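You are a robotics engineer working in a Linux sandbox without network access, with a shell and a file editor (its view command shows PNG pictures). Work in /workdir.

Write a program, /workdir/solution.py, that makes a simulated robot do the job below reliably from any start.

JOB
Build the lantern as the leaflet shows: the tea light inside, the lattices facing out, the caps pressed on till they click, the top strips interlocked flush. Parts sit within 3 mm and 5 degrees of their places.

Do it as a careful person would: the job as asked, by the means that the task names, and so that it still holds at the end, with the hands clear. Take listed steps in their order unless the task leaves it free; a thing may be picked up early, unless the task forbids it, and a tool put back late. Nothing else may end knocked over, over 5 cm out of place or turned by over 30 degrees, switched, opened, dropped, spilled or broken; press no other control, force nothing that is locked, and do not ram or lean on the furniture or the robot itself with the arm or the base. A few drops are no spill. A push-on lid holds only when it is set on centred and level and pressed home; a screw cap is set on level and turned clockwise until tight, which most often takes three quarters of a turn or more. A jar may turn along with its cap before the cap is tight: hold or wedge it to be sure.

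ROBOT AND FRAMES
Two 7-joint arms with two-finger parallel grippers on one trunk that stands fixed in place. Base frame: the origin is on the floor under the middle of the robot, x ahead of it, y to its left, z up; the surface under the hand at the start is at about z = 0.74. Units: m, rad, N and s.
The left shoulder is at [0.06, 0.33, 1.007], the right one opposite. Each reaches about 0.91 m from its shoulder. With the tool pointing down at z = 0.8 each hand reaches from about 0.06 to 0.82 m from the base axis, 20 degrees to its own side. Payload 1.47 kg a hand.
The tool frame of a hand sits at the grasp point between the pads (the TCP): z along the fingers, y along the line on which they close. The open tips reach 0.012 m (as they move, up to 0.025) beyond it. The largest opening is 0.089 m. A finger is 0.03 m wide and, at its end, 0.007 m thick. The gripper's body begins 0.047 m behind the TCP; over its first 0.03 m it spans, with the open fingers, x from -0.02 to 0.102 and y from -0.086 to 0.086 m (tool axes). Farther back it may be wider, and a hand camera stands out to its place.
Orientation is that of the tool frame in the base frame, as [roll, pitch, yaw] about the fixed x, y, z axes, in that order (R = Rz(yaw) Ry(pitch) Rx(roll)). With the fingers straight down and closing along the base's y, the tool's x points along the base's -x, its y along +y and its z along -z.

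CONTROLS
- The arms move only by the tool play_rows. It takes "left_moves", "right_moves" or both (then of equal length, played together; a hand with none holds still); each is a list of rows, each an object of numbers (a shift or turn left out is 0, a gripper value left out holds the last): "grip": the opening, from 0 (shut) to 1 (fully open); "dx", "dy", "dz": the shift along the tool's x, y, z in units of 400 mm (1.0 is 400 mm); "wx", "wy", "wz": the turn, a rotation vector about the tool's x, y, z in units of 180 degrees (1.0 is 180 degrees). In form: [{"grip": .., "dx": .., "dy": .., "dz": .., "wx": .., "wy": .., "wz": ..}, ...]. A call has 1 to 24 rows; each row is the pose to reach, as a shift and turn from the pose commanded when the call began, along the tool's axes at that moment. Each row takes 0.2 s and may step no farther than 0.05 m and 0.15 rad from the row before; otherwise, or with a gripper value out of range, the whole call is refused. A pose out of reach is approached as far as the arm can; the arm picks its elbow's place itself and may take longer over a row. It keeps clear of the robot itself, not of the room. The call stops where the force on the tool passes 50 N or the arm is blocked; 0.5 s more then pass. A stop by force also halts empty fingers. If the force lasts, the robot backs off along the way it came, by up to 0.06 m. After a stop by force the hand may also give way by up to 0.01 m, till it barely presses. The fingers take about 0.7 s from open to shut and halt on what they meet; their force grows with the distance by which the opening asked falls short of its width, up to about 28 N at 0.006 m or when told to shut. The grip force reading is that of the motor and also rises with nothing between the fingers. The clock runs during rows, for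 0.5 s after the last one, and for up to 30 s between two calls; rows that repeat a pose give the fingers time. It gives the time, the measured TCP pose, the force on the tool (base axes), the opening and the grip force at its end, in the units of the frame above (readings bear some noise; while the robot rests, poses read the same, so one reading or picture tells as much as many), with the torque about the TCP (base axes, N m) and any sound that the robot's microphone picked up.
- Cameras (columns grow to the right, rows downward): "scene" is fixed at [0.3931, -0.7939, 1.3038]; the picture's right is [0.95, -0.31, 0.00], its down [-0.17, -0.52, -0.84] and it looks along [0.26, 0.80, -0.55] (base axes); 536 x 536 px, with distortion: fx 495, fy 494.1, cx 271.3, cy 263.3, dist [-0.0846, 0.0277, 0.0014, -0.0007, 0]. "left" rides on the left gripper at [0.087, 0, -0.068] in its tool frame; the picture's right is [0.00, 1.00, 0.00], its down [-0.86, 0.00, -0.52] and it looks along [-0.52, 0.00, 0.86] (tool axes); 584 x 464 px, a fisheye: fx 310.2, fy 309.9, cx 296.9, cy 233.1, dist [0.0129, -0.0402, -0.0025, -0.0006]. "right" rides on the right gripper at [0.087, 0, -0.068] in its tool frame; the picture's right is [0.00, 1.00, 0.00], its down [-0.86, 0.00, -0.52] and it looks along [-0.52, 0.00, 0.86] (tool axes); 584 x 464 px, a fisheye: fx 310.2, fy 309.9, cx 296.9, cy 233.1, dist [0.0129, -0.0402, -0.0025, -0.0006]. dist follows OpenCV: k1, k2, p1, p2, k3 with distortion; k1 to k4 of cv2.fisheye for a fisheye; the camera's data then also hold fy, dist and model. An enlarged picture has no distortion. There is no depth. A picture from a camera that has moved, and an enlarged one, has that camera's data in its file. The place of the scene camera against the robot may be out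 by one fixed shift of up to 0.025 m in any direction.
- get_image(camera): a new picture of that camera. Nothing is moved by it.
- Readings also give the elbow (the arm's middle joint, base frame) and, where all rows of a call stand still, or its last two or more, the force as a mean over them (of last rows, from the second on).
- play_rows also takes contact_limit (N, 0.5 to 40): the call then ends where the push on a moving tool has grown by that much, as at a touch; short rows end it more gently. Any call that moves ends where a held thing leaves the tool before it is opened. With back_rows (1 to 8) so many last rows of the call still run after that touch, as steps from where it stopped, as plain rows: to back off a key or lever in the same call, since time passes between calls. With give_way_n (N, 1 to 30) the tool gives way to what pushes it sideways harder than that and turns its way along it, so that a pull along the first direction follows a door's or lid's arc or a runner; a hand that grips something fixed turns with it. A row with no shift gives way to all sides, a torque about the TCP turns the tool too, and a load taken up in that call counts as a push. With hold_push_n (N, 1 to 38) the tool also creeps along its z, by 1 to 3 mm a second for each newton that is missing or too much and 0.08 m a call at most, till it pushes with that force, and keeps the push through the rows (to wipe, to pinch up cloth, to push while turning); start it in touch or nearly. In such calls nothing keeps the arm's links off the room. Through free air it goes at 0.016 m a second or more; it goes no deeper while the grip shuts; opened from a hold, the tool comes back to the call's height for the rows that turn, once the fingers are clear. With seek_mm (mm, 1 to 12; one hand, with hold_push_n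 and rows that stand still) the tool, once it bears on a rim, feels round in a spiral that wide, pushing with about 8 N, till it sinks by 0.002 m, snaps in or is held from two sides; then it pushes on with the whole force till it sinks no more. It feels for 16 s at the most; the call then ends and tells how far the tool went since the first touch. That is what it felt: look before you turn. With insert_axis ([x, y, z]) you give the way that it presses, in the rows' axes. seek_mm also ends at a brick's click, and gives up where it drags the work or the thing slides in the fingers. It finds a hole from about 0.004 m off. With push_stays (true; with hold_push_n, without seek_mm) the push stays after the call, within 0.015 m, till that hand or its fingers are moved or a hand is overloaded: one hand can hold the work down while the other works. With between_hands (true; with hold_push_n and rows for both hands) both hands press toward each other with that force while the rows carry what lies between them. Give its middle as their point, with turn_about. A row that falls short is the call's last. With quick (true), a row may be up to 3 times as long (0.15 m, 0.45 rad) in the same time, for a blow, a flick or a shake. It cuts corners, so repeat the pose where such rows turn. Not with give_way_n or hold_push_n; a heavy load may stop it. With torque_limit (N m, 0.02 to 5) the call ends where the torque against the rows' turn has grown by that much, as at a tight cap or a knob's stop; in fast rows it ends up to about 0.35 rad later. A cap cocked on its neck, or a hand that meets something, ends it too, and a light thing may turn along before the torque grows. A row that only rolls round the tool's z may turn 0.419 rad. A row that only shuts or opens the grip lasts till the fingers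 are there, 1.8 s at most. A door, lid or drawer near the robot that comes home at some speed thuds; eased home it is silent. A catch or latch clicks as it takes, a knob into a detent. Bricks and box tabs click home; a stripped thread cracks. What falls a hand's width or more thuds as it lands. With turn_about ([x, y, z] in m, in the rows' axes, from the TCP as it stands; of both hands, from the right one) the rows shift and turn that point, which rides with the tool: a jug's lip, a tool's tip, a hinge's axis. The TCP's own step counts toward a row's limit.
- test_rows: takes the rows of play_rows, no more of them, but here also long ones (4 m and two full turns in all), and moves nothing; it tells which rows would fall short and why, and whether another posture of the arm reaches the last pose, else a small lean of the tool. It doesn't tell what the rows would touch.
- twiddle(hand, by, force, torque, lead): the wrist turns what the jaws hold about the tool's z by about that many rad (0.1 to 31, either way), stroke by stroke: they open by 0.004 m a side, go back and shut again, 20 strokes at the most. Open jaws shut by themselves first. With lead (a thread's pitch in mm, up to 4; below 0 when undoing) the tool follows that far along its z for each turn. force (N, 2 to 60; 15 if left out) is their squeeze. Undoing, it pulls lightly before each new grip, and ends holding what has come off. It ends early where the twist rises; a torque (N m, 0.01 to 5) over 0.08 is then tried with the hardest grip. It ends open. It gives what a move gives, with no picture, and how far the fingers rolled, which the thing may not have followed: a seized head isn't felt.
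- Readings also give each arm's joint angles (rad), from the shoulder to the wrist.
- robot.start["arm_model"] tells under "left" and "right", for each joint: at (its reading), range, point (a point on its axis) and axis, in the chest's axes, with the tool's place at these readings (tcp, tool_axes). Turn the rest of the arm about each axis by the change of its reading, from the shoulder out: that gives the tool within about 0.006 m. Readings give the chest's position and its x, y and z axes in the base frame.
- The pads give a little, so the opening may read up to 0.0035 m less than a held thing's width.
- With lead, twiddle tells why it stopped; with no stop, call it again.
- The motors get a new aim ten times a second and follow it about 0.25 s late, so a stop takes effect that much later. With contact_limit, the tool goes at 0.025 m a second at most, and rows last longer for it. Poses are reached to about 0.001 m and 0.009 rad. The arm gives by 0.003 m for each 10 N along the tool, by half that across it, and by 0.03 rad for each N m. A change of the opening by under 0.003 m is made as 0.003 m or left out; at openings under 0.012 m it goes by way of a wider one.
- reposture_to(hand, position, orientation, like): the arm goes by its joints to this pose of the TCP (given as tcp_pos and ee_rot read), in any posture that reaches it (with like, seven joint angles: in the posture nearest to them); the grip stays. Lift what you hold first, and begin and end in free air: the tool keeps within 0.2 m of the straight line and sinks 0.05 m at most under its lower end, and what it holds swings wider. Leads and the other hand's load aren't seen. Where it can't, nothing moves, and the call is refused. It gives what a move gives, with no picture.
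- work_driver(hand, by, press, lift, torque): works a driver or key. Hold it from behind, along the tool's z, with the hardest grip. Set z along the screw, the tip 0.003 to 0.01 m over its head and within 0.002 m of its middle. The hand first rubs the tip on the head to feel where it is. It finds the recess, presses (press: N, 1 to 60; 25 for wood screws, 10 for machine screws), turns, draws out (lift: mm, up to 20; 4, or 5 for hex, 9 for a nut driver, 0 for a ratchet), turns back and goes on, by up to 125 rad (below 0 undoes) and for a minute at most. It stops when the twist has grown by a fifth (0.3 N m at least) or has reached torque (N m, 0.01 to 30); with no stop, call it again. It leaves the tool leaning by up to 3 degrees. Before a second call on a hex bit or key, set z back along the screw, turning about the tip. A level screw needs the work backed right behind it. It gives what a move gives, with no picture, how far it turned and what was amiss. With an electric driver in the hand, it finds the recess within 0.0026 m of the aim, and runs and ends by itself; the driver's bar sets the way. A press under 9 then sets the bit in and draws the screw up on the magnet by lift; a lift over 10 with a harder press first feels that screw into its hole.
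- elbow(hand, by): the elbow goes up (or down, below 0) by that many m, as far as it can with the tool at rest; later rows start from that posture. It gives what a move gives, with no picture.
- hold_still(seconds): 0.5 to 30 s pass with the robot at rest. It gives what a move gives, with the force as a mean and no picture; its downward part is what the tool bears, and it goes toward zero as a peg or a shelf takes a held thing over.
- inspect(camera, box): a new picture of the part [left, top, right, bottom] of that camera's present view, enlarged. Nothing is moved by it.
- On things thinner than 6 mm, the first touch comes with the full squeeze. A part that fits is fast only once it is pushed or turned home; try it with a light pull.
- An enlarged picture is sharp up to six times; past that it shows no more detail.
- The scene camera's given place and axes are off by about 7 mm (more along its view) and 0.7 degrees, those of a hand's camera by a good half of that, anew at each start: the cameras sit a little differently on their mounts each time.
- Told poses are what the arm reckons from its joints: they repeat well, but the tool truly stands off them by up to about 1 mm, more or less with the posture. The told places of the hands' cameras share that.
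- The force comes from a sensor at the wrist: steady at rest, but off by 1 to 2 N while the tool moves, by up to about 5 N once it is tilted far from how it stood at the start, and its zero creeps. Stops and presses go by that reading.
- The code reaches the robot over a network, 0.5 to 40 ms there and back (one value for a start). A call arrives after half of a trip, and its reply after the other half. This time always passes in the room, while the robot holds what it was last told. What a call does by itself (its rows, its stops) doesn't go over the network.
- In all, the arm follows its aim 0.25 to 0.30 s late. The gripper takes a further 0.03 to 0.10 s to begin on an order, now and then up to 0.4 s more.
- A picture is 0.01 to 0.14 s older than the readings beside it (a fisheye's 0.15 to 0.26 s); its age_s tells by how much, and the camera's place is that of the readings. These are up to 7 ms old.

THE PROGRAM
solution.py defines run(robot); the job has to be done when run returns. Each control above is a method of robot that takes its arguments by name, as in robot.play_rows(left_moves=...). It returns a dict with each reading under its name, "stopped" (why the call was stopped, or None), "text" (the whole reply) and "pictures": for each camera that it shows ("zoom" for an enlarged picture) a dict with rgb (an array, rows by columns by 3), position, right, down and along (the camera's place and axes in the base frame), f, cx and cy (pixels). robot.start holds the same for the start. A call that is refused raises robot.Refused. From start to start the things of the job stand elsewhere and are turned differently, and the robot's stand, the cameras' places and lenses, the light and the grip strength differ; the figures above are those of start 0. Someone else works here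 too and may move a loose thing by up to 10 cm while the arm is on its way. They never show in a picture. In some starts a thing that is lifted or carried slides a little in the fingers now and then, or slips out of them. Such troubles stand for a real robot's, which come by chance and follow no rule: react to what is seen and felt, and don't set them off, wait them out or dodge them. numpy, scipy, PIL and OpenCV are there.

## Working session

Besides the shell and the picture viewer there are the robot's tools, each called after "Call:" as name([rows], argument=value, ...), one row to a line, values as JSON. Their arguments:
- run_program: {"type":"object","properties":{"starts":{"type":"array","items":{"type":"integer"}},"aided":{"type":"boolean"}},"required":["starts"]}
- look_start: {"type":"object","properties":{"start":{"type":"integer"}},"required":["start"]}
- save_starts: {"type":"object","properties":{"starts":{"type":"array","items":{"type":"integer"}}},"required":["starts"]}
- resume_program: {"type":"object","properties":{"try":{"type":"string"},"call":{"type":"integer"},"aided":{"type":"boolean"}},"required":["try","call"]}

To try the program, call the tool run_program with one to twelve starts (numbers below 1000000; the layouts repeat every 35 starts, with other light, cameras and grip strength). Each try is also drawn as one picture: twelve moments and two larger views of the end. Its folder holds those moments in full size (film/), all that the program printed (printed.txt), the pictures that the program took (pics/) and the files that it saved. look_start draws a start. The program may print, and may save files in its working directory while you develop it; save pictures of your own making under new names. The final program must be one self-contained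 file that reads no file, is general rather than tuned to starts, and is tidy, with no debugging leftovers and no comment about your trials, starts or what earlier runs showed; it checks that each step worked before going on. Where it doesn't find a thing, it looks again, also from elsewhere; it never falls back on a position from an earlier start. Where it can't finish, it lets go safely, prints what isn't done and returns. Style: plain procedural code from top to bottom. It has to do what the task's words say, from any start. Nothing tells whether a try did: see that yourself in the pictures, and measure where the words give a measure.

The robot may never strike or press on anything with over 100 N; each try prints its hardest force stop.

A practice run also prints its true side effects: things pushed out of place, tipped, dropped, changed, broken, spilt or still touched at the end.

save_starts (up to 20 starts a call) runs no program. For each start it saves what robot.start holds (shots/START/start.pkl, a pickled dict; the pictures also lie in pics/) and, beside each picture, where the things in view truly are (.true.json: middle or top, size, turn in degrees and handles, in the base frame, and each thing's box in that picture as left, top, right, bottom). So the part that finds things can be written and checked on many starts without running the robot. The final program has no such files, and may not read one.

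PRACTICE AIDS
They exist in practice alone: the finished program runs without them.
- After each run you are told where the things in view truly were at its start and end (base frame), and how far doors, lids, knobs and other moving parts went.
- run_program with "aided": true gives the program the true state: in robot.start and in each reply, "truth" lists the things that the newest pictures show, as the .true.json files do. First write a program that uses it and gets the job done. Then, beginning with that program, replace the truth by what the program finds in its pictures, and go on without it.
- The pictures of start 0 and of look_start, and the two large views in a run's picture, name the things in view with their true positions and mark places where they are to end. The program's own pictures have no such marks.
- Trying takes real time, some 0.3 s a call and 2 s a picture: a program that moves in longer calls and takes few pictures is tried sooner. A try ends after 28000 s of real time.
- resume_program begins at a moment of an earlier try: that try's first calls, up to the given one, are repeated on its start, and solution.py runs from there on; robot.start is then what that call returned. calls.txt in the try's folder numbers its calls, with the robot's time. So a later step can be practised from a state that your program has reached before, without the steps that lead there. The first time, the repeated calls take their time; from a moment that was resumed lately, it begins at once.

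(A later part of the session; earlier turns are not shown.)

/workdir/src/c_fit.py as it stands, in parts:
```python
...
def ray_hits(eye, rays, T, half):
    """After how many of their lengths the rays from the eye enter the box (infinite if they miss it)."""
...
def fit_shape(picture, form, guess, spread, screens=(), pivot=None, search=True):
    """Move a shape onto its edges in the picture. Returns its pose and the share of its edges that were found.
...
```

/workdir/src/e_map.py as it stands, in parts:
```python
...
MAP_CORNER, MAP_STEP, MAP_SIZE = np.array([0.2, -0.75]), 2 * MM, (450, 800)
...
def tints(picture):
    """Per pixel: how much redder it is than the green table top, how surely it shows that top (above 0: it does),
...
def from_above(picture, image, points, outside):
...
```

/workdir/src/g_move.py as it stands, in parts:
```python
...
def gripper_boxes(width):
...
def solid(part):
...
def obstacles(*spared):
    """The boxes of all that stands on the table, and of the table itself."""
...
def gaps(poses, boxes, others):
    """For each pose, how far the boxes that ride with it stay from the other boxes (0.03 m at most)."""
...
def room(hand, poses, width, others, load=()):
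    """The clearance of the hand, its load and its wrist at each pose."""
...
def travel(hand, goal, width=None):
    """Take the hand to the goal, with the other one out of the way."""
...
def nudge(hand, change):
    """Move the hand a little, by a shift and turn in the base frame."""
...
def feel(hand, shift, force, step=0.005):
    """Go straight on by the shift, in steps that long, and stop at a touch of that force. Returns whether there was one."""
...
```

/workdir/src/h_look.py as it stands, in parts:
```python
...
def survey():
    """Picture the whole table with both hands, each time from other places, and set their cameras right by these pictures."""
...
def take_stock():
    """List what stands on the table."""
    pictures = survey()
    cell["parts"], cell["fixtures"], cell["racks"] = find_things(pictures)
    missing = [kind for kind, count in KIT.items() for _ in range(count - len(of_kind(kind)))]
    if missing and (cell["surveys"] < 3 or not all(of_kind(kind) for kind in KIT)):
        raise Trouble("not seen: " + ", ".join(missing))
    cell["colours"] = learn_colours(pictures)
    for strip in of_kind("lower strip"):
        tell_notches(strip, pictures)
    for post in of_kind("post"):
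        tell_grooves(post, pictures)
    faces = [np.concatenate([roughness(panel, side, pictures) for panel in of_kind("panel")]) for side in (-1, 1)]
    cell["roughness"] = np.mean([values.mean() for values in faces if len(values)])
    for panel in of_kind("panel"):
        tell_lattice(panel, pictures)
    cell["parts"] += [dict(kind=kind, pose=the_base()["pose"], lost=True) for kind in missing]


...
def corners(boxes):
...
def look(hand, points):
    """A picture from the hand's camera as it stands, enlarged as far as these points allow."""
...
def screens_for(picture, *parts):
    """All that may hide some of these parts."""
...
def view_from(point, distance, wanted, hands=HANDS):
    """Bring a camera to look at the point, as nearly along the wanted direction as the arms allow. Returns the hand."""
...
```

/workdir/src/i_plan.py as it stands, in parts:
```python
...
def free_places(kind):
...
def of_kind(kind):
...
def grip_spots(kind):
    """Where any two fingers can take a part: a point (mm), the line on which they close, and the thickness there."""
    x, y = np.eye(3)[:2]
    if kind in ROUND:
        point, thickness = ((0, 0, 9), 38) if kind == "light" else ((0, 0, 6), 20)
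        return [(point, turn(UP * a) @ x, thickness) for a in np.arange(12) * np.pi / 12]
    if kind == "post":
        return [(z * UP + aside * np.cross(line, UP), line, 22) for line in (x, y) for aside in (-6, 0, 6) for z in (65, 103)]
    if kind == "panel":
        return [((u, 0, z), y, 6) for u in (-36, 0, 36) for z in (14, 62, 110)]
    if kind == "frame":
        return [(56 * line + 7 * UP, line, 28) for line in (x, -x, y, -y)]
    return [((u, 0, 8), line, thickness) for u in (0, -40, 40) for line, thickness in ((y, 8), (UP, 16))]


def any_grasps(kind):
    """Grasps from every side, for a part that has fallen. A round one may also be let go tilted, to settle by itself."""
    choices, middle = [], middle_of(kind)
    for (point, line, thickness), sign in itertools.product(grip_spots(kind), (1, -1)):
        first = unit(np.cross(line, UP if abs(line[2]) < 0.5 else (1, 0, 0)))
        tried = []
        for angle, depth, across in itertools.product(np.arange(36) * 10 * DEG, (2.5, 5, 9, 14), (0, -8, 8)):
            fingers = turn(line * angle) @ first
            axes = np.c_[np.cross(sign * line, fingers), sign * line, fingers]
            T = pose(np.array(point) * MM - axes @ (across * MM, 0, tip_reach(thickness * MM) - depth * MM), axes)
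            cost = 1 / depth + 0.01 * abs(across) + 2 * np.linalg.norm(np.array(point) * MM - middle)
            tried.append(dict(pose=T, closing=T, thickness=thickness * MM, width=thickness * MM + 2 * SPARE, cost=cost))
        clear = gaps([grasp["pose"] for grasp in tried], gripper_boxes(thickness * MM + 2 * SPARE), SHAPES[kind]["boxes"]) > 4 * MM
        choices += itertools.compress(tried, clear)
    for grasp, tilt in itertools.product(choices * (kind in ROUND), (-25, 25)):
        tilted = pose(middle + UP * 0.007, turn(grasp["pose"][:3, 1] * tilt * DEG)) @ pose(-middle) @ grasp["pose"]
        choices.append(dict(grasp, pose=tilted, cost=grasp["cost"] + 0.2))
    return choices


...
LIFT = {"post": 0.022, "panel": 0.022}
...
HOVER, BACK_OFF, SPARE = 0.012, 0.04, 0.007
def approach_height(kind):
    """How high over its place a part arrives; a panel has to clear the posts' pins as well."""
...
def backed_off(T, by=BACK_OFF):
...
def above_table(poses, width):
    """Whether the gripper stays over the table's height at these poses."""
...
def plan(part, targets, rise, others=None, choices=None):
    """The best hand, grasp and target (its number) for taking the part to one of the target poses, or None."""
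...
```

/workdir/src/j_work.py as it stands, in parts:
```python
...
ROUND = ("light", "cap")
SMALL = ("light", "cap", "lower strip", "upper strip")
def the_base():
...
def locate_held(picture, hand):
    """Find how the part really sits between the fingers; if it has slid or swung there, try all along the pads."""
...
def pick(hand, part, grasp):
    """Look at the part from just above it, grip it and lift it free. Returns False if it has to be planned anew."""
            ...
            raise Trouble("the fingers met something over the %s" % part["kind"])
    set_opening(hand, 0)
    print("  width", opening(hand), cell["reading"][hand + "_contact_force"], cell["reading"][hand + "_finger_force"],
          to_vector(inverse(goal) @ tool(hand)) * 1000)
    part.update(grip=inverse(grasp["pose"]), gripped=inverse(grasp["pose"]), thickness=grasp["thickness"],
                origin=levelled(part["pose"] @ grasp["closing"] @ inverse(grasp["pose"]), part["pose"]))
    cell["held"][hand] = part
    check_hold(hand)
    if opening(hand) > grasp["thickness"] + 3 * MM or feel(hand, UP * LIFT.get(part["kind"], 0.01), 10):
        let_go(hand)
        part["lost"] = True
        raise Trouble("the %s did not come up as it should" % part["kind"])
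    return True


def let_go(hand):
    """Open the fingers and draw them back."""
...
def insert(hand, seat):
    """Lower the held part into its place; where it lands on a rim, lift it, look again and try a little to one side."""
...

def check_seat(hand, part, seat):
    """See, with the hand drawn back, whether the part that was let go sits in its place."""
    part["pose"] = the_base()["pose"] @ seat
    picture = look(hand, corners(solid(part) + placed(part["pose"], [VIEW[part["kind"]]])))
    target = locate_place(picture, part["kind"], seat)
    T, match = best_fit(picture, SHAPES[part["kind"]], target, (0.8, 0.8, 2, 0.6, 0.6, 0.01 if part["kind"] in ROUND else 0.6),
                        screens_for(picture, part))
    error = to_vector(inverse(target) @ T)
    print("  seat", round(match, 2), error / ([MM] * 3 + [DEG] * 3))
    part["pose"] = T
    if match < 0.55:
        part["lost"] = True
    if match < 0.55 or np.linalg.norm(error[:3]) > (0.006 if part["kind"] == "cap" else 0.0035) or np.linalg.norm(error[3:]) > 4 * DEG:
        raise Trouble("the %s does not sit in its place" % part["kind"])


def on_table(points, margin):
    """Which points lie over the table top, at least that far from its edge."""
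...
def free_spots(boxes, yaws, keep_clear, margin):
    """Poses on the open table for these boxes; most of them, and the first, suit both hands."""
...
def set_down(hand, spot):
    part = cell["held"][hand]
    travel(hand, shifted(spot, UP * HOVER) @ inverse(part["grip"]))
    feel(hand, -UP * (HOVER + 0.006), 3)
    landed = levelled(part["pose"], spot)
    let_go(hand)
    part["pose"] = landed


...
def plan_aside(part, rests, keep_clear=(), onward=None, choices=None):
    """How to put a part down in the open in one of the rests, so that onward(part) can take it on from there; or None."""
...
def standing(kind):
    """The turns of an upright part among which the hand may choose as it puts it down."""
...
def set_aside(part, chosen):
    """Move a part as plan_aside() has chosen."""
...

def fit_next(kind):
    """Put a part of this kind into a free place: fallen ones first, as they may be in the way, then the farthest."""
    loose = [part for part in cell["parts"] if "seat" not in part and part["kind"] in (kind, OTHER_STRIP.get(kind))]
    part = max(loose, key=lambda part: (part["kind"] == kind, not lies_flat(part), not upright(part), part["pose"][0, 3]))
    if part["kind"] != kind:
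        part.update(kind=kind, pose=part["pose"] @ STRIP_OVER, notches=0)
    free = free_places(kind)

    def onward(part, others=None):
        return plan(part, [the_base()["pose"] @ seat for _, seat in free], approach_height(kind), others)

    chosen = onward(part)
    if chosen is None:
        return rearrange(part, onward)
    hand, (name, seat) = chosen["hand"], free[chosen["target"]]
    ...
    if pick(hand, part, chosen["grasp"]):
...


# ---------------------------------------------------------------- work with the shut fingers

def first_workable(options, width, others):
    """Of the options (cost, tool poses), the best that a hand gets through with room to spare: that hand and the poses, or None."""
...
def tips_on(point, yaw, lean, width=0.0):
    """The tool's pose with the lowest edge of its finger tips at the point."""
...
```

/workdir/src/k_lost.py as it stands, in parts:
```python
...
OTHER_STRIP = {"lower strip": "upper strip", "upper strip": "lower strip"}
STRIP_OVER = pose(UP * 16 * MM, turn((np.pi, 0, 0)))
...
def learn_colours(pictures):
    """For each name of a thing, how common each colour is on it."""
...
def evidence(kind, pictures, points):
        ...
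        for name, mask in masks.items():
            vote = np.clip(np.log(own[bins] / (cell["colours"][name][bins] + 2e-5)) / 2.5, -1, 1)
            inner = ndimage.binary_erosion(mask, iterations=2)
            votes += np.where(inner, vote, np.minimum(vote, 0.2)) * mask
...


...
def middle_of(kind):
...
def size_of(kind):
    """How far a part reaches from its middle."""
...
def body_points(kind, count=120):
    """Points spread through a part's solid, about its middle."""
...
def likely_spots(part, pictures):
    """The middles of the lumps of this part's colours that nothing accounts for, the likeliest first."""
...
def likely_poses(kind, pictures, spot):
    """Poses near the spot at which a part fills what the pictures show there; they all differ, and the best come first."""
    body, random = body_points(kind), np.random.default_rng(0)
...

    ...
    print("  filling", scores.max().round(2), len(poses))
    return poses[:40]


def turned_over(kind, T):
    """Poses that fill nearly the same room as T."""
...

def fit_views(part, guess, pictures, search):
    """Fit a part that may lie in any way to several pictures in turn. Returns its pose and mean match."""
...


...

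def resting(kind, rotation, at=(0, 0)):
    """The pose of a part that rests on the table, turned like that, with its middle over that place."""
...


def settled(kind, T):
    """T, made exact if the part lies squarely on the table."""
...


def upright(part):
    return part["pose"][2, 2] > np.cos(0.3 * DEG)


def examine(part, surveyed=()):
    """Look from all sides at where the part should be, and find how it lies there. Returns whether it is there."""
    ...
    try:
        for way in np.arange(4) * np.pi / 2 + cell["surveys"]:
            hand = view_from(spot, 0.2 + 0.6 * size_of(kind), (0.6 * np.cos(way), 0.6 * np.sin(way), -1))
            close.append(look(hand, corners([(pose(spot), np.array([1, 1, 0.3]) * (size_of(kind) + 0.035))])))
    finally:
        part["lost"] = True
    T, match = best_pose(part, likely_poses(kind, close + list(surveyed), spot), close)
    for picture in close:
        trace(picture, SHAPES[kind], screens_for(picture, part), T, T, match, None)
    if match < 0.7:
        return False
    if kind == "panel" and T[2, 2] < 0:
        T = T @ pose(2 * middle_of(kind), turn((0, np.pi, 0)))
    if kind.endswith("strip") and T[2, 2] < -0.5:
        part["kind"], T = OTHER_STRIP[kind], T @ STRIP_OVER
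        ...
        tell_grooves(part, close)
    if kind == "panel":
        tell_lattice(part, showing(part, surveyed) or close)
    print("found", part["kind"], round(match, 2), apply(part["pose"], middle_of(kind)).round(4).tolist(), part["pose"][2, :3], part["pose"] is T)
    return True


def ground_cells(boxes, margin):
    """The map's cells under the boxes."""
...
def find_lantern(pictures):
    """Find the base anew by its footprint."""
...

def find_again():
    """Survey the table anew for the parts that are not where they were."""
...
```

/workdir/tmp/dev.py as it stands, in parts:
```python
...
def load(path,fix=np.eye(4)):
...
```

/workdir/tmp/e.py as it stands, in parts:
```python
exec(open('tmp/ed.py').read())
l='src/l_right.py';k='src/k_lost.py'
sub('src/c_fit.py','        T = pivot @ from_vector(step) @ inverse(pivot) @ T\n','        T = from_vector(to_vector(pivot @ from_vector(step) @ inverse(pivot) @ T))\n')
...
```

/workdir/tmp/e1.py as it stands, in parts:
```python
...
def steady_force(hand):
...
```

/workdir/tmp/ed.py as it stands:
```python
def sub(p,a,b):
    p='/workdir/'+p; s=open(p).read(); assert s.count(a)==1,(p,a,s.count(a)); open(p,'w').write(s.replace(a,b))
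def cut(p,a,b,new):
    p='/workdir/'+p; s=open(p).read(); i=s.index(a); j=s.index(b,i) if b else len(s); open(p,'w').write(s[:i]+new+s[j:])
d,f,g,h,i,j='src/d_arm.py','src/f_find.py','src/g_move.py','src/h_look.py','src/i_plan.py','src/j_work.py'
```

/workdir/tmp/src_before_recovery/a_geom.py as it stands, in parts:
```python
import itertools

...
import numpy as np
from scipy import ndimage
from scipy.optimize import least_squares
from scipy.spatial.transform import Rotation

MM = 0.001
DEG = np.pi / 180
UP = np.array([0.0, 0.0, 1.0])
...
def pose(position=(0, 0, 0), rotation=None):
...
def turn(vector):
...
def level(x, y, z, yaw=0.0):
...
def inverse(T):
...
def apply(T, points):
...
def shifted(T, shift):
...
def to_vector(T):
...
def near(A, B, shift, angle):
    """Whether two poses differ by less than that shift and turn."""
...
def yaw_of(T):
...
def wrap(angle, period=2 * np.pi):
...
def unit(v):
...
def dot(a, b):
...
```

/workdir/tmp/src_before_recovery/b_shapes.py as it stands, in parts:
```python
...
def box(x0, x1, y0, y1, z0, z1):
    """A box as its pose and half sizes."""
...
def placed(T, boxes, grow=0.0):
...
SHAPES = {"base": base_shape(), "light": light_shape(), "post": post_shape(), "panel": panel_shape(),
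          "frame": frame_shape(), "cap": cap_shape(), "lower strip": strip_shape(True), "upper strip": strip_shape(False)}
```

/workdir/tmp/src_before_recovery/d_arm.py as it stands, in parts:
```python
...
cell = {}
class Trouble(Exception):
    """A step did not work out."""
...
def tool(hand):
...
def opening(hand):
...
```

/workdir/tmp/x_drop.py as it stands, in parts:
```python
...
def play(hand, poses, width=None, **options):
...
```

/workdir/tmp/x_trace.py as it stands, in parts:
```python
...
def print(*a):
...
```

```bash
cd /workdir; python3 tmp/calls.py 024_start38 280 292 | cut -c1-230; echo; python3 tmp/calls.py 024_start48 499 506 | cut -c1-290; python3 tmp/calls.py 024_start48 319 323 | cut -c1-200;  python3 tmp/mont.py tmp/m.png 3 400 runs/024_start38/ov_040.jpg runs/024_start38/ov_041.jpg runs/024_start38/ov_043.jpg
```

```text
280 l 6  [134.1, 0.0, 112.5, 0.0, -0.0, 0.0] [0.3399, 0.1405, 0.8161] [3.136, 0.869, -1.572] F [-0.3, 0.4, -0.6] w 0.006  ['stops so far: 1, the hardest at 50 N']
281 l 4 3 [13.8, -0.0, 11.6, 0.0, 0.0, 0.0] [0.3399, 0.1407, 0.8047] [3.136, 0.869, -1.572] F [-0.2, 0.2, -0.3] w 0.006  ['stops so far: 1, the hardest at 50 N', "stopped in row 4 (left hand): the force on the tool changed by as m
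282 l 1  [0.0, 0.0, 0.0, 0.0, 0.0, 0.0] [0.3399, 0.1408, 0.8047] [3.136, 0.869, -1.572] F [-0.2, 0.2, -0.3] w 0.02  ['stops so far: 1, the hardest at 50 N']
283 l 5  [-0.1, -0.1, -40.0, 0.0, 0.0, 0.0] [0.3404, 0.11, 0.8309] [3.136, 0.869, -1.572] F [-0.1, 0.6, -0.5] w 0.02  ['stops so far: 1, the hardest at 50 N']
284 l 24  [-424.5, 9.3, 105.4, -34.3, 34.6, -98.6] [0.3309, 0.4642, 1.0884] [-3.028, -0.112, 0.201] F [-0.4, 0.4, -0.5] w 0.02  ['stops so far: 1, the hardest at 50 N']
285 l 8  [29.7, -136.0, -14.2, -4.8, -7.7, -28.2] [0.33, 0.6003, 1.1201] [3.141, -0.003, 0.698] F [-0.3, 0.9, -0.1] w 0.02  ['stops so far: 1, the hardest at 50 N']
286 r 21  [-463.7, -628.0, 172.7, -0.0, -0.0, -25.1] [0.3801, 0.1793, 0.948] [-3.138, -0.002, -0.266] F [0.4, 0.1, -0.6] w 0.0888  ['stops so far: 1, the hardest at 50 N']
287 inspect {'camera': 'right', 'box': [85, 21, 458, 394]}
288 r 21  [154.9, 764.9, -173.0, -0.1, -0.0, 25.0] [0.3307, -0.6004, 1.1218] [-3.142, -0.002, -0.696] F [0.1, 0.1, 0.0] w 0.0888  ['stops so far: 1, the hardest at 50 N']
289 l 12  [-223.0, 295.9, 172.2, 0.0, -0.1, -34.9] [0.3504, 0.2299, 0.9483] [3.138, 0.002, 1.309] F [-0.3, 0.9, -0.3] w 0.0888  ['stops so far: 1, the hardest at 50 N']
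290 inspect {'camera': 'left', 'box': [78, 18, 449, 389]}
291 l 12  [352.0, -114.9, -172.6, 0.1, 0.0, 34.9] [0.3303, 0.6005, 1.1204] [-3.138, -0.001, 0.7] F [-0.3, 0.7, -0.3] w 0.0888  ['stops so far: 1, the hardest at 50 N']

499 l 1  [0.0, 0.0, 0.0, 0.0, 0.0, 0.0] [0.6439, 0.4668, 0.766] [-3.142, 0.0, 0.602] F [-0.3, 0.4, 0.6] w 0.0281  
500 l 3 10 [-0.0, 0.0, -10.0, 0.0, 0.0, 0.0] [0.6436, 0.4664, 0.7758] [3.14, 0.0, 0.602] F [-0.2, 0.0, -1.6] w 0.0281  
501 l 14  [-96.9, -118.9, -3.7, 0.0, 0.0, -55.4] [0.4962, 0.5102, 0.8036] [-3.141, -0.002, 1.574] F [-0.3, -0.2, -0.5] w 0.0  ['stopped in row 13 (left hand): the held thing left the tool; the commanded pose is now the measured one']
502 l 11  [91.0, -166.1, -316.1, -0.1, -0.1, 50.1] [0.3299, 0.5998, 1.1195] [-3.14, -0.004, 0.701] F [0.1, 0.2, -0.2] w 0.0  
503 r 10  [-69.8, -189.3, 19.7, 14.6, 28.3, -25.0] [0.3976, -0.4092, 1.0996] [-2.992, -0.532, -0.29] F [1.0, 0.3, 0.0] w 0.0888  
504 get_image {'camera': 'right'}
505 r 20  [150.1, -17.0, 138.6, -26.4, -12.7, 98.1] [0.5977, -0.4308, 1.0597] [-3.051, 0.04, -1.991] F [1.0, 0.1, 0.1] w 0.0888  
319 l 1  [0.0, 0.0, 0.0, 0.0, 0.0, 0.0] [0.5905, 0.3308, 0.853] [-3.054, -0.004, -1.572] F [2.5, 0.6, -0.3] w 0.006  
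320 l 5 10 [0.1, -1.8, -21.9, 0.0, 0.0, 0.0] [0.5907, 0.3304, 0.8539] [-3.056, -0.004, -1.571] F [0.5, 0.0, 0.3] w 0.006  ["stopped in row 3 (left hand): the force on the tool changed by as much as wa
321 l 1  [0.0, 0.0, 0.0, 0.0, 0.0, 0.0] [0.5897, 0.33, 0.8534] [-3.056, -0.004, -1.571] F [0.0, 0.9, -0.4] w 0.02  
322 l 5  [-0.1, 0.1, -40.0, 0.0, 0.0, 0.0] [0.5854, 0.3306, 0.893] [-3.056, -0.004, -1.571] F [-0.2, 0.5, -0.5] w 0.02  
```

View /workdir/tmp/m.png

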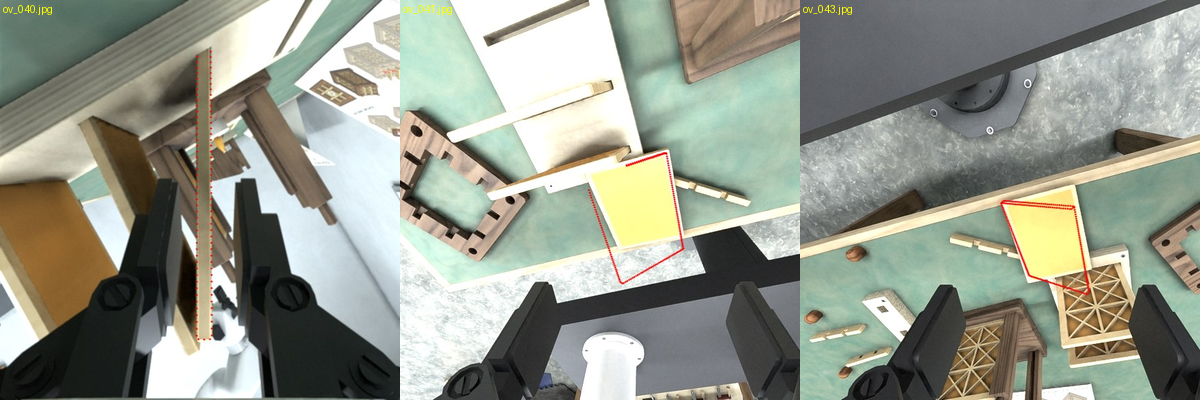

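```bash
cd /workdir; cp -r src tmp/src_v2; cat > src/l_right.py <<'E'


# ---------------------------------------------------------------- putting a fallen part right

SLIDE_CELLS, SLIDE_TURNS = 3, 12
TIPPING = np.linspace(0, 94, 25) * DEG


def other_rests(kind):
    """The sides, other than its foot, from which a fallen part can be stood up."""
    if kind.endswith("strip"):
        return [turn((0, angle, 0)) for angle in (np.pi / 2, -np.pi / 2)]
    count = 8 if kind in ROUND else 4
    return [turn((np.pi / 2, 0, 0)) @ turn(UP * 2 * np.pi * k / count) for k in range(count)]


def lies_flat(part):
    """Whether this is a panel that lies flat on the table."""
    return part["kind"] == "panel" and corners(solid(part))[:, 2].max() < cell["table"] + 0.0095


def holds(part):
    """The grasps for which the fingers have room where the part lies; more room costs less."""
    choices = any_grasps(part["kind"])
    picks = part["pose"] @ np.array([grasp["closing"] for grasp in choices])
    others, found = obstacles(part), []
    for k in np.flatnonzero((picks[:, 2, 2] < -0.45) & above_table(picks, choices[0]["thickness"])):
        clear = gaps([picks[k], backed_off(picks[k])], gripper_boxes(choices[k]["width"]), others[1:]).min()
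        if clear > 1.5 * MM:
            found.append(dict(choices[k], cost=choices[k]["cost"] + 60 * max(0.005 - clear, 0)))
    return found


def stand_up(part, others):
    """A plan for standing the part up where it is, or None."""
    targets = [resting(part["kind"], turn(UP * yaw), part["pose"][:2, 3]) for yaw in np.arange(8) * np.pi / 4]
    return plan(part, targets, HOVER, others, any_grasps(part["kind"]))


def plan_righting(part, onward):
    """How to put a part down so that onward(part) can take it on, or so that it can be stood up next; or None."""
    kind = part["kind"]
    chosen = plan_aside(part, standing(kind), onward=onward) if upright(part) else None
    choices = [] if chosen else holds(part)
    if choices:
        chosen = plan_aside(part, standing(kind), onward=onward, choices=choices)
    if choices and not chosen and not near_rest(part, other_rests(kind)):
        chosen = plan_aside(part, other_rests(kind), onward=stand_up, choices=choices)
    return chosen


def near_rest(part, rests):
    """Whether the part lies in one of the rests, and could be stood up from there."""
    return max(rest[2] @ part["pose"][2, :3] for rest in rests) > 0.9 and stand_up(part, obstacles(part)) is not None


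def slide_state(kind, start, T):
    """The cell of the search below that stands for the pose T."""
    at = np.round((apply(T, middle_of(kind))[:2] - MAP_CORNER) / (SLIDE_CELLS * MAP_STEP)).astype(int)
    return (*np.clip(at, 0, np.array(MAP_SIZE) // SLIDE_CELLS - 1), round(yaw_of(T @ inverse(start)) / np.pi * SLIDE_TURNS) % SLIDE_TURNS)


def slide_search(kind, start, firm, movable=()):
    """The cheapest ways for sliding a part from the start to every place and turn, keeping off the firm boxes and, where
    that is no great detour, off the movable ones. Returns each cell's cost (as a length) and the cell before it."""
    tall = [B for B in firm if corners([B])[:, 2].max() > cell["table"] + 0.03]
    burden = ~cell["area"] + 1.0 * ground_cells(firm, 0) + 3.0 * ground_cells(tall, 0) + 0.1 * ground_cells(movable, 0.002)
    burden += 0.01 * ground_cells(firm, 0.008) + 0.002 * ground_cells(tall, 0.03)
    middle, reach, layers = apply(start, middle_of(kind)), 55, []
    for k in range(SLIDE_TURNS):
        there = level(*(MAP_CORNER + reach * MAP_STEP), 0, k * np.pi / SLIDE_TURNS) @ shifted(start, -middle)
        footprint = ground_cells(placed(there, SHAPES[kind]["boxes"]), -0.001)[:2 * reach + 1, :2 * reach + 1]
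        layers.append(cv2.filter2D(burden, -1, footprint.astype(float))[::SLIDE_CELLS, ::SLIDE_CELLS])
    prices = SLIDE_CELLS * MAP_STEP * (1 + 0.5 * np.dstack(layers))
    prices[[0, -1]] = prices[:, [0, -1]] = 1000
    cells = np.arange(prices.size).reshape(prices.shape)
    steps = [((1, 0, 0), 1), ((0, 1, 0), 1), ((1, 1, 0), 1.4), ((1, -1, 0), 1.4), ((0, 0, 1), 3)]
    ends = np.array([np.roll(cells, step, (0, 1, 2)).ravel() for step, _ in steps])
    lengths = np.array([length for _, length in steps])[:, None] * (prices.ravel() + prices.ravel()[ends]) / 2
    graph = sparse.csr_matrix((lengths.ravel(), (np.tile(cells.ravel(), len(steps)), ends.ravel())))
    costs, before = csgraph.dijkstra(graph, False, cells[slide_state(kind, start, start)], return_predecessors=True)
    return costs.reshape(prices.shape), before


def slide_way(kind, start, goal, costs, before):
    """The moves on the table (base frame), in small steps, that take a part from the start to the goal."""
    chain = [np.ravel_multi_index(slide_state(kind, start, goal), costs.shape)]
    while before[chain[-1]] >= 0:
        chain.append(before[chain[-1]])
    stops = np.transpose(np.unravel_index(chain[::-1], costs.shape)) * np.r_[[SLIDE_CELLS * MAP_STEP] * 2, np.pi / SLIDE_TURNS]
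    first, last = (np.r_[apply(T, middle_of(kind))[:2], yaw_of(T @ inverse(start))] for T in (start, goal))
    stops = np.array([first, *(stops[1:-1] + (*MAP_CORNER, 0)), last])
    stops[:, 2] = np.unwrap(stops[:, 2], period=np.pi)
    stops = np.array([stops[0], *ndimage.gaussian_filter1d(stops, 1, axis=0, mode="nearest")[1:-1], stops[-1]])
    along = np.r_[0, np.cumsum(np.linalg.norm(np.diff(stops, axis=0) * (1, 1, 0.08), axis=1) + 1e-6)]
    even = np.linspace(0, along[-1], int(along[-1] / 0.007) + 2)
    return np.array([level(x, y, 0, yaw) @ level(-first[0], -first[1], 0) for x, y, yaw in zip(*(np.interp(even, along, v) for v in stops.T))])


def press_spots(part):
    """Where the finger tips may press on a part to drag it, with their costs. A propped panel is best taken low, so that
    its prop stays; a steep one can only be taken by its top."""
    kind, T = part["kind"], part["pose"]
    if kind == "frame":
        return [(0, apply(T, point * MM)) for point, _, _ in grip_spots(kind)]
    middle = apply(T, middle_of(kind))
    if kind != "panel" or abs(T[2, 1]) > np.cos(2 * DEG):
        return [(0, middle)]
    downhill = unit(T[:3, 1] * T[2, 1] - UP)
    if abs(T[2, 1]) < np.cos(25 * DEG):
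        return [(0, apply(T, 0.95 * np.sign(T[2, :3]) * (abs(T[2, :3]) > 0.2) * (0.0485, 0, 0.062) + middle_of(kind)))]
    return [(0.2, middle), (0, middle + 0.025 * downhill)]


def plan_drag(part, way):
    """The longest stretch of the way along which a hand can drag the part: that stretch, the hand, its poses and its
    opening; or None. Spread fingers keep a panel from turning as it likes."""
    others = obstacles(part)[1:]
    for count, width in itertools.product((36, 24, 14, 8, 4), (0.07, 0.035) * (part["kind"] == "panel") + (0.0,)):
        options = []
        for (cost, spot), lean, yaw in itertools.product(press_spots(part), (0.0, 0.3, 0.6), np.arange(12) * np.pi / 6):
            aside = np.array([-np.sin(yaw), np.cos(yaw), 0]) * width / 2
            tops = [spot[2] + 0.2 - min(ray_hits(spot + s * aside + UP * 0.2, -UP, *B) for B in solid(part)) for s in (-1, 1)]
            if np.isfinite(tops).all():
                options.append((cost + lean + 50 * abs(tops[0] - tops[1]), way[:count] @ tips_on(np.r_[spot[:2], max(tops)], yaw, lean, width)))
        found = first_workable(options, width, others)
        if found:
            return (way[:count], *found, width)
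    return None


def lead(hand, poses, ways, unloaded):
    """Go through the poses while pushing with some 7 N, at each along its way. Returns the number of the last one reached."""
    done, depth, slack = 0, 0.0, 0
    while done < len(poses) - 1 and slack < 15:
        force = unloaded - cell["reading"][hand + "_contact_force"]
        push = dot(force, ways[done])
        print("  lead", done, round(push, 1), force, round(depth * 1000, 1))
        if np.linalg.norm(force - push * ways[done]) > 10:
            break
        depth += np.clip((7 - push) / 4000, -0.003, 0.0013)
        done, slack = (done + 1, 0) if push > 4 else (done, slack + 1)
        if play(hand, [shifted(poses[done], depth * ways[done])]):
            break
    return done


def drag(part, way, hand, poses, width):
    """Press the finger tips on the part and take it along the way; then see where it and those that it touched are."""
    print("drag", part["kind"], hand, width, len(way), part["pose"][:2, 3], (way[-1] @ part["pose"])[:2, 3], round(yaw_of(way[-1]) / DEG))
    touched = [other for other in cell["parts"] if other is not part and other["kind"] in SMALL + ("frame",) and "seat" not in other
               and gaps(way @ part["pose"], SHAPES[part["kind"]]["boxes"], solid(other)).min() < 0.003]
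    travel(hand, shifted(poses[0], UP * 0.03), width)
    unloaded = steady_force(hand)
    if feel(hand, -UP * 0.04, 3, 0.003):
        poses = shifted(poses, UP * (cell["command"][hand] - poses[0])[2, 3])
        part["pose"] = way[lead(hand, poses, [-UP] * len(poses), unloaded)] @ part["pose"]
    nudge(hand, pose(UP * BACK_OFF))
    for moved in [part] + touched:
        examine(moved)


def drag_clear(part):
    """Drag the part to where it has more room."""
    kind, start, others = part["kind"], part["pose"], obstacles(part)[1:]
    search = slide_search(kind, start, others)
    lying = shifted(start, -np.r_[apply(start, middle_of(kind))[:2], corners(solid(part))[:, 2].min()])
    for margin in (0.026, 0.008):
        goals = free_spots(placed(lying, SHAPES[kind]["boxes"]), np.arange(4) * np.pi / 4, others, margin) @ lying
        costs = [search[0][slide_state(kind, start, goal)] + 0.1 * k / len(goals) for k, goal in enumerate(goals)]
        for k in [k for k in np.argsort(costs) if np.linalg.norm((goals[k] - start)[:2, 3]) > 0.025][:5]:
            found = plan_drag(part, slide_way(kind, start, goals[k], *search))
            if found:
                return drag(part, *found)
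    raise Trouble("the fingers get no hold of the %s" % kind)


def tipping(foot, length, angle):
    """The middle of the free edge of a panel that is tipped up by the angle, and the way along the panel to there.
    The foot's origin is where the table meets the wall that holds the other edge, and its x points away from that wall."""
    along = foot[:3, :3] @ (np.cos(angle), 0, np.sin(angle))
    return apply(foot, 0.003 * np.array([np.sin(angle), 0, abs(np.cos(angle))])) + length * along, along


def tipping_places(flat, costs):
    """The places at the racks' sides where a panel that lies flat like that might be tipped up, the handiest first:
    the foot, the panel's length from there, its pose lying there, and whether it lies there already."""
    found = []
    for (rack, half), k in itertools.product(cell["racks"], range(4)):
        out, wide = half[k % 2], half[1 - k % 2]
        for aside, quarter in itertools.product(np.linspace(0.018 - wide, wide - 0.018, int(wide / 0.007) - 2), range(4)):
            foot = rack @ level(0, 0, 0, k * np.pi / 2) @ pose((out, aside * (wide > 0.03), -half[2]))
            length, angle = 0.097 if quarter % 2 else 0.124, wrap(yaw_of(foot) + quarter * np.pi / 2 - np.arctan2(*flat[1::-1, 2]))
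            lying = resting("panel", turn(UP * angle) @ flat[:3, :3], apply(foot, (length / 2 + 0.007, 0, 0))[:2])
            off = np.linalg.norm(apply(lying, middle_of("panel")) - apply(flat, middle_of("panel"))) + 0.06 * abs(angle)
            if abs(angle) <= np.pi / 2:
                cost = (off if off < 0.022 else 0.1 + costs[slide_state("panel", flat, lying)]) + 0.3 * (length < 0.1)
                found.append((cost, foot, length, lying, off < 0.022))
    return [place[1:] for place in sorted(found, key=lambda place: place[0])]


def raise_panel(panel, onward):
    """Do one move towards tipping a fallen panel up at a rack's side: clear its way, drag it there, or tip it."""
    movable = [part for part in cell["parts"] if part["kind"] in SMALL + ("frame",) and "seat" not in part]
    others, boxes, tries = obstacles(panel, *movable), SHAPES["panel"]["boxes"], 0
    flat = laid("panel", panel["pose"], np.array([0, np.copysign(1, panel["pose"][2, 1]), 0]))
    search = slide_search("panel", flat, others[1:], [B for part in movable for B in solid(part)])
    for foot, length, lying, there in tipping_places(flat, search[0]):
        half_width, there = 50 if length > 0.1 else 63, there and lies_flat(panel)
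        sweep = placed(foot, [box(7, length / MM + 8, -half_width, half_width, 0, length / MM)])
        if gaps([np.eye(4)], sweep, others[1:])[0] < (0 if there else 0.004) or not on_table(corners(sweep), 0.002).all():
            continue
        behind = apply(inverse(foot) @ (flat if there else lying), corners(boxes))[:, 0].max() + 0.006
        edges = [apply(foot, (behind, 0, 0.003))] + [tipping(foot, length, angle)[0] for angle in TIPPING]
        tipper = first_workable([(0, np.array([tips_on(edge + 0.015 * foot[:3, 0], yaw_of(foot) + side, 0) for edge in edges]))
                                 for side in (0, np.pi)], 0.004, others[1:])
        stood = foot @ pose((0.003, 0, 0), turn((0, -np.pi / 2, 0))) @ pose((-0.007, 0, -0.003)) @ inverse(foot) @ lying
        if not tipper or not (onward if length > 0.1 else stand_up)(dict(panel, pose=head_up(stood)), others):
            continue
        way = slide_way("panel", flat, lying, *search)
        needed = sweep + placed(foot, [box(0, behind / MM + 35, -15, 15, 0, 30)]) + [B for T in way[::3] @ flat for B in placed(T, boxes)]
        blocking = [part for part in movable if gaps([np.eye(4)], solid(part), needed)[0] < 0.002
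                    and (lies_flat(panel) or gaps([flat], boxes, solid(part))[0] > 0)]
        if blocking:
            chosen = plan_aside(blocking[0], standing(blocking[0]["kind"]), placed(np.eye(4), needed, 0.015))
            if chosen:
                return set_aside(blocking[0], chosen)
        elif there:
            return tip_up(panel, foot, length, tipper[0], tipper[1][0], stood)
        else:
            found = plan_drag(panel, way)
            if found:
                return drag(panel, *found)
        tries += 1
        if tries == 12:
            break
    return drag_clear(panel)


def tip_up(panel, foot, length, hand, start, stood):
    """Push the panel against the wall by its other edge, and lead that edge up until the panel stands by the wall."""
    print("tip up", hand, foot[:2, 3], length)
    travel(hand, shifted(start, UP * 0.03), 0)
    unloaded = steady_force(hand)
    feel(hand, -UP * 0.04, 2, 0.002)
    ground = tool(hand)[2, 3]
    print("  ground", ground - start[2, 3])
    if ground < start[2, 3]:
        for _ in range(2):
            nudge(hand, pose(UP * (ground + 0.0023 - tool(hand)[2, 3])))
        if feel(hand, -0.045 * foot[:3, 0], 6, 0.002):
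            edges, ways = map(np.array, zip(*(tipping(foot, length, angle) for angle in TIPPING)))
            if lead(hand, [shifted(cell["command"][hand], edge - edges[0]) for edge in edges], -ways, unloaded) == len(edges) - 1:
                panel["pose"] = stood
    for rise in (0.005, BACK_OFF):
        nudge(hand, pose(UP * rise))
    examine(panel)
E
python3 - <<'E'
exec(open('tmp/ed.py').read())
k='src/k_lost.py'
sub('src/a_geom.py','from scipy import ndimage\nfrom scipy.optimize import least_squares\n','from scipy import ndimage, sparse\nfrom scipy.sparse import csgraph\n')
cut(k,'def settled(','def upright(','''def laid(kind, T, up):
    """The pose of a part at T that is let down on the table with this direction of its own upward."""
    up = T[:3, :3] @ up
    return resting(kind, turn(unit(np.cross(up, UP)) * np.arccos(np.clip(up[2], -1, 1))) @ T[:3, :3], apply(T, middle_of(kind))[:2])


def nearest_rest(kind, T):
    ups = np.array([UP, unit(T[2, :3] * (1, 1, 0))]) if kind in ROUND else np.r_[np.eye(3), -np.eye(3)]
    return laid(kind, T, ups[np.argmax(ups @ T[2, :3])])


def settled(kind, T):
    """T, made exact if the part lies squarely on the table."""
    exact, points = nearest_rest(kind, T), corners(SHAPES[kind]["boxes"])
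    return exact if np.linalg.norm(apply(exact, points) - apply(T, points), axis=1).max() < 2.7 * MM else T


def head_up(T):
    """A panel is alike at both ends: the one of its two poses that has the top end higher."""
    return T @ pose(2 * middle_of("panel"), turn((0, np.pi, 0))) if T[2, 2] < 0 else T


''')
sub(k,'''    if kind == "panel" and T[2, 2] < 0:
        T = T @ pose(2 * middle_of(kind), turn((0, np.pi, 0)))
''','''    if kind == "panel":
        T = head_up(T)
''')
cut(k,'def fit_views(','def resting(','''def fit_views(part, guess, pictures, search, level_only=False):
    """Fit a part that may lie in any way to several pictures in turn. Returns its pose and mean match."""
    kind, T, matches = part["kind"], guess, []
    swing = np.clip(0.12 / size_of(kind), 2, 8)
    spread = np.array([2, 2, 0.8, 0.15, 0.15, swing] if level_only else [2, 2, 2, swing, swing, 0.01 if kind in ROUND else swing])
    for scale, picture in itertools.product((1, 0.4), pictures):
        pivot = pose(apply(T, middle_of(kind)), None if level_only else T[:3, :3])
        T, match = fit_shape(picture, SHAPES[kind], T, scale * spread, screens_for(picture, part), pivot, search and scale == 1)
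        matches.append(match)
    return T, np.mean(sorted(matches[len(pictures):])[-3:])


def best_pose(part, guesses, pictures):
    """The pose that matches the pictures best, from among the guesses, their look-alikes and the rests near them; with its
    match. A pose that sinks into the table or floats counts for less, and one that lies squarely for more."""
    kind, others = part["kind"], obstacles(part)

    def worth(fit):
        T, match = fit
        sunk = cell["table"] - corners(placed(T, SHAPES[kind]["boxes"]))[:, 2].min()
        afloat = gaps([T], SHAPES[kind]["boxes"], others)[0]
        return match - 40 * max(sunk - 0.003, afloat - 0.004, 0) + 0.05 * (settled(kind, T) is not T)

    fits = sorted((fit_views(part, T, pictures, False) for T in guesses), key=worth, reverse=True)
    fits += [fit_views(part, T, pictures, True) for T in [T for T, _ in fits[:3]] + guesses[:2]]
    fits += [fit_views(part, T, pictures, True) for T in turned_over(kind, max(fits, key=worth)[0])]
    rests = [nearest_rest(kind, T) for T, _ in sorted(fits, key=worth, reverse=True)[:3]]
    rests += [laid(kind, guesses[0], UP), nearest_rest(kind, guesses[0])]
    fits += [fit_views(part, T, pictures, True, True) for T in rests]
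    print("  fits", np.sort([worth(fit) for fit in fits])[::-1][:8], np.array([worth(fit) for fit in fits[-5:]]))
    return max(fits, key=worth)


''')
cut(k,'def find_again(',None,'''def find_part(part, pictures):
    """Look closely at the places where the survey's pictures show something like the part."""
    found = [likely_poses(part["kind"], pictures, spot) for spot in likely_spots(part, pictures)[:4]]
    for _, poses in sorted(found, key=lambda guess: -guess[0]):
        part["pose"] = poses[0]
        if examine(part, pictures):
            return
    raise Trouble("the %s is not to be found" % part["kind"])


def find_again():
    """Survey the table anew for the parts that are not where they were."""
    pictures = survey()
    for part in cell["parts"]:
        points = apply(part["pose"], body_points(part["kind"]) + middle_of(part["kind"]))[None]
        bare = np.array([from_above(picture, tints(picture)[..., 1], points, -1)[0] for picture in pictures]) > 0.03
        if "seat" not in part and (bare.sum(axis=0) >= 2).mean() > 0.4:
            part["lost"] = True
    if the_base().get("lost"):
        find_lantern(pictures)
    cell["backdrop"] = learn_colours(pictures)
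    for part in [part for part in cell["parts"] if part.get("lost")]:
        find_part(part, pictures)
''')
sub(k,'''            vote = np.clip(np.log(own[bins] / (cell["colours"][name][bins] + 2e-5)) / 2.5, -1, 1)
''','''            usual = (cell["colours"][name] + cell["backdrop"].get(name, cell["colours"][name])) / 2
            vote = np.clip(np.log(own[bins] / (usual[bins] + 2e-5)) / 2.5, -1, 1)
''')
sub(h,'cell["colours"] = learn_colours(pictures)','cell["colours"] = cell["backdrop"] = learn_colours(pictures)')
sub(k,'''    """Poses near the spot at which a part fills what the pictures show there; they all differ, and the best come first."""''',
'''    """How well a part can fill what the pictures show near the spot, and the poses that do so: all different, the best first."""''')
sub(k,'    return poses[:40]','    return scores.max(), poses[:40]')
sub(k,'''    try:
        for way in np.arange(4) * np.pi / 2 + cell["surveys"]:
            hand = view_from(spot, 0.2 + 0.6 * size_of(kind), (0.6 * np.cos(way), 0.6 * np.sin(way), -1))
            close.append(look(hand, corners([(pose(spot), np.array([1, 1, 0.3]) * (size_of(kind) + 0.035))])))
    finally:
        part["lost"] = True
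    T, match = best_pose(part, likely_poses(kind, close + list(surveyed), spot), close)
''','''    try:
        for way in np.arange(4) * np.pi / 2 + cell["surveys"]:
            hand = view_from(spot, 0.2 + 0.6 * size_of(kind), (0.6 * np.cos(way), 0.6 * np.sin(way), -1))
            close.append(look(hand, corners([(pose(spot), np.array([1, 1, 0.3]) * (size_of(kind) + 0.035))])))
    except Trouble as trouble:
        print("Trouble:", trouble)
    part["lost"] = True
    if len(close) < 2:
        return False
    T, match = best_pose(part, likely_poses(kind, close + list(surveyed), spot)[1], close)
''')
# grasps
sub(i,'''        return [((u, 0, z), y, 6) for u in (-36, 0, 36) for z in (14, 62, 110)]''',
'''        return [((u, 0, z), y, 6) for u in (-38, -19, 0, 19, 38) for z in (10, 36, 62, 88, 114) if abs(u) > 30 or abs(z - 62) > 30]''')
sub(i,'''    return [((u, 0, 8), line, thickness) for u in (0, -40, 40) for line, thickness in ((y, 8), (UP, 16))]''',
'''    return [((u, 0, 8), y, 8) for u in (0, -40, 40)] + [((u, v, 8), UP, 16) for u in (0, -8, 8, -40, 40) for v in (-1.5, 1.5)]''')
sub(i,'''def any_grasps(kind):''','''@functools.cache
def any_grasps(kind):''')
sub(i,'(2.5, 5, 9, 14), (0, -8, 8)):','(2.5, 5, 9, 14), (0, -8, 8, -12.5, 12.5)):')
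sub(i,'''        clear = gaps([grasp["pose"] for grasp in tried], gripper_boxes(thickness * MM + 2 * SPARE), SHAPES[kind]["boxes"]) > 4 * MM
''','''        poses, body = np.array([grasp["pose"] for grasp in tried]), SHAPES[kind]["boxes"]
        clear = np.minimum(gaps(poses, gripper_boxes(thickness * MM + 2 * SPARE), body), gaps(backed_off(poses), gripper_boxes(0), body)) > 4 * MM
''')
sub('src/a_geom.py','import itertools','import functools\nimport itertools')
# lift along a leaning part's own axis
sub(j,'''    if opening(hand) > grasp["thickness"] + 3 * MM or feel(hand, UP * LIFT.get(part["kind"], 0.01), 10):''',
'''    out = part["pose"][:3, 2] if part["pose"][2, 2] > np.cos(10 * DEG) else UP
    if opening(hand) > grasp["thickness"] + 3 * MM or feel(hand, out * LIFT.get(part["kind"], 0.01), 10):''')
cut(j,'def fit_next(','# ---------------------------------------------------------------- work with','''def fit_part(part, hand, grasp, name, seat):
    """Take a part to its place."""
    print(part["kind"], hand, round(grasp["cost"], 2), name)
    leaning = [other for other in cell["parts"] if other is not part and "seat" not in other and not upright(other)
               and gaps([np.eye(4)], solid(part), solid(other))[0] < 0.002]
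    if pick(hand, part, grasp):
        snaps = cell["snaps"]
        insert(hand, seat)
        let_go(hand)
        check_seat(hand, part, seat)
        part.update(place=name, seat=seat, pose=the_base()["pose"] @ seat, clicked=cell["snaps"] > snaps)
        for other in leaning:
            examine(other)


def fit_next(kind):
    """Do one move towards putting a part of this kind into a free place. Fallen ones come first, as they may be in the way,
    then the farthest; one that the fingers can't take comes last, and is dragged or tipped up."""
    loose = [part for part in of_kind(kind) if "seat" not in part]
    if not loose:
        loose = [min((part for part in of_kind(OTHER_STRIP[kind]) if "seat" not in part), key=lambda part: part["pose"][0, 3])]
        loose[0].update(kind=kind, pose=loose[0]["pose"] @ STRIP_OVER, notches=0)
    loose.sort(key=lambda part: (upright(part), -part["pose"][0, 3]))
    free = free_places(kind)

    def onward(part, others=None):
        return plan(part, [the_base()["pose"] @ seat for _, seat in free], approach_height(kind), others)

    for part, (name, seat) in itertools.product(loose, free):
        if sits(kind, part["pose"], the_base()["pose"] @ seat):
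            return part.update(place=name, seat=seat, pose=the_base()["pose"] @ seat, clicked=False)
    for part in loose:
        chosen = onward(part)
        if chosen:
            return fit_part(part, chosen["hand"], chosen["grasp"], *free[chosen["target"]])
        chosen = plan_righting(part, onward)
        if chosen:
            return set_aside(part, chosen)
    return raise_panel(loose[0], onward) if kind == "panel" else drag_clear(loose[0])


''')
sub(j,'''    error = to_vector(inverse(target) @ T)
    print("  seat", round(match, 2), error / ([MM] * 3 + [DEG] * 3))
''','''    print("  seat", round(match, 2), to_vector(inverse(target) @ T) / ([MM] * 3 + [DEG] * 3))
''')
sub(j,'''    if match < 0.55 or np.linalg.norm(error[:3]) > (0.006 if part["kind"] == "cap" else 0.0035) or np.linalg.norm(error[3:]) > 4 * DEG:
''','''    if match < 0.55 or not sits(part["kind"], T, target):
''')
sub(j,'def check_seat(','''def sits(kind, T, place):
    """Whether a part at T sits in that place; a cap may stand higher, as it is yet to be pressed on."""
    if kind in ROUND:
        place = place @ level(0, 0, 0, yaw_of(inverse(place) @ T))
    return near(place, T, 0.006 if kind == "cap" else 0.0035, 4 * DEG)


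def check_seat(''')
sub(j,'''    travel(hand, shifted(spot, UP * HOVER) @ inverse(part["grip"]))
    feel(''','''    travel(hand, shifted(spot, UP * HOVER) @ inverse(part["grip"]))
    if part["kind"] not in ROUND:
        locate_held(look(hand, corners(solid(part))), hand)
        nudge(hand, shifted(spot, UP * HOVER) @ inverse(part["pose"]))
    feel(''')
E
grep -n "least_squares" src/*.py; grep -c "does not sit in its place" runs/0{19,20,23,24}_*/trace.txt | grep -v ":0"; python3 - <<'E'
import pickle
L=pickle.load(open('/workdir/runs/024_start42/log.pkl','rb')); q=[q for _,_,q in L if 'left_tcp_pos' in q][-1]; print({k:v for k,v in q.items() if 'right' in k})
E
tail -3 runs/024_start42/printed.txt | cut -c1-400; tail -2 runs/024_start42/calls.txt | cut -c1-300
```

```text
{'right_tcp_pos': [0.3292, -0.5991, 1.1203], 'right_ee_rot': [3.14, 0.0, -0.701], 'right_contact_force': [0.6, 0.4, -0.9], 'right_mean force': [0.65, 0.33, -1.04], 'right_moment': [-0.03, 0.11, -0.01], 'right_width': 0.02, 'right_finger_force': 28.3, 'right_joint angles': [-2.709, 0.583, 2.288, 1.895, -0.431, 1.648, 0.337], 'right_elbow': [-0.0439, -0.422, 1.2711], "right joints allow a turn about the tool's z of": [2.793, -4.189]}
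Refused: it found no way there; nothing moved
440 950.3 s play_rows
441 951.4 s play_rows
```

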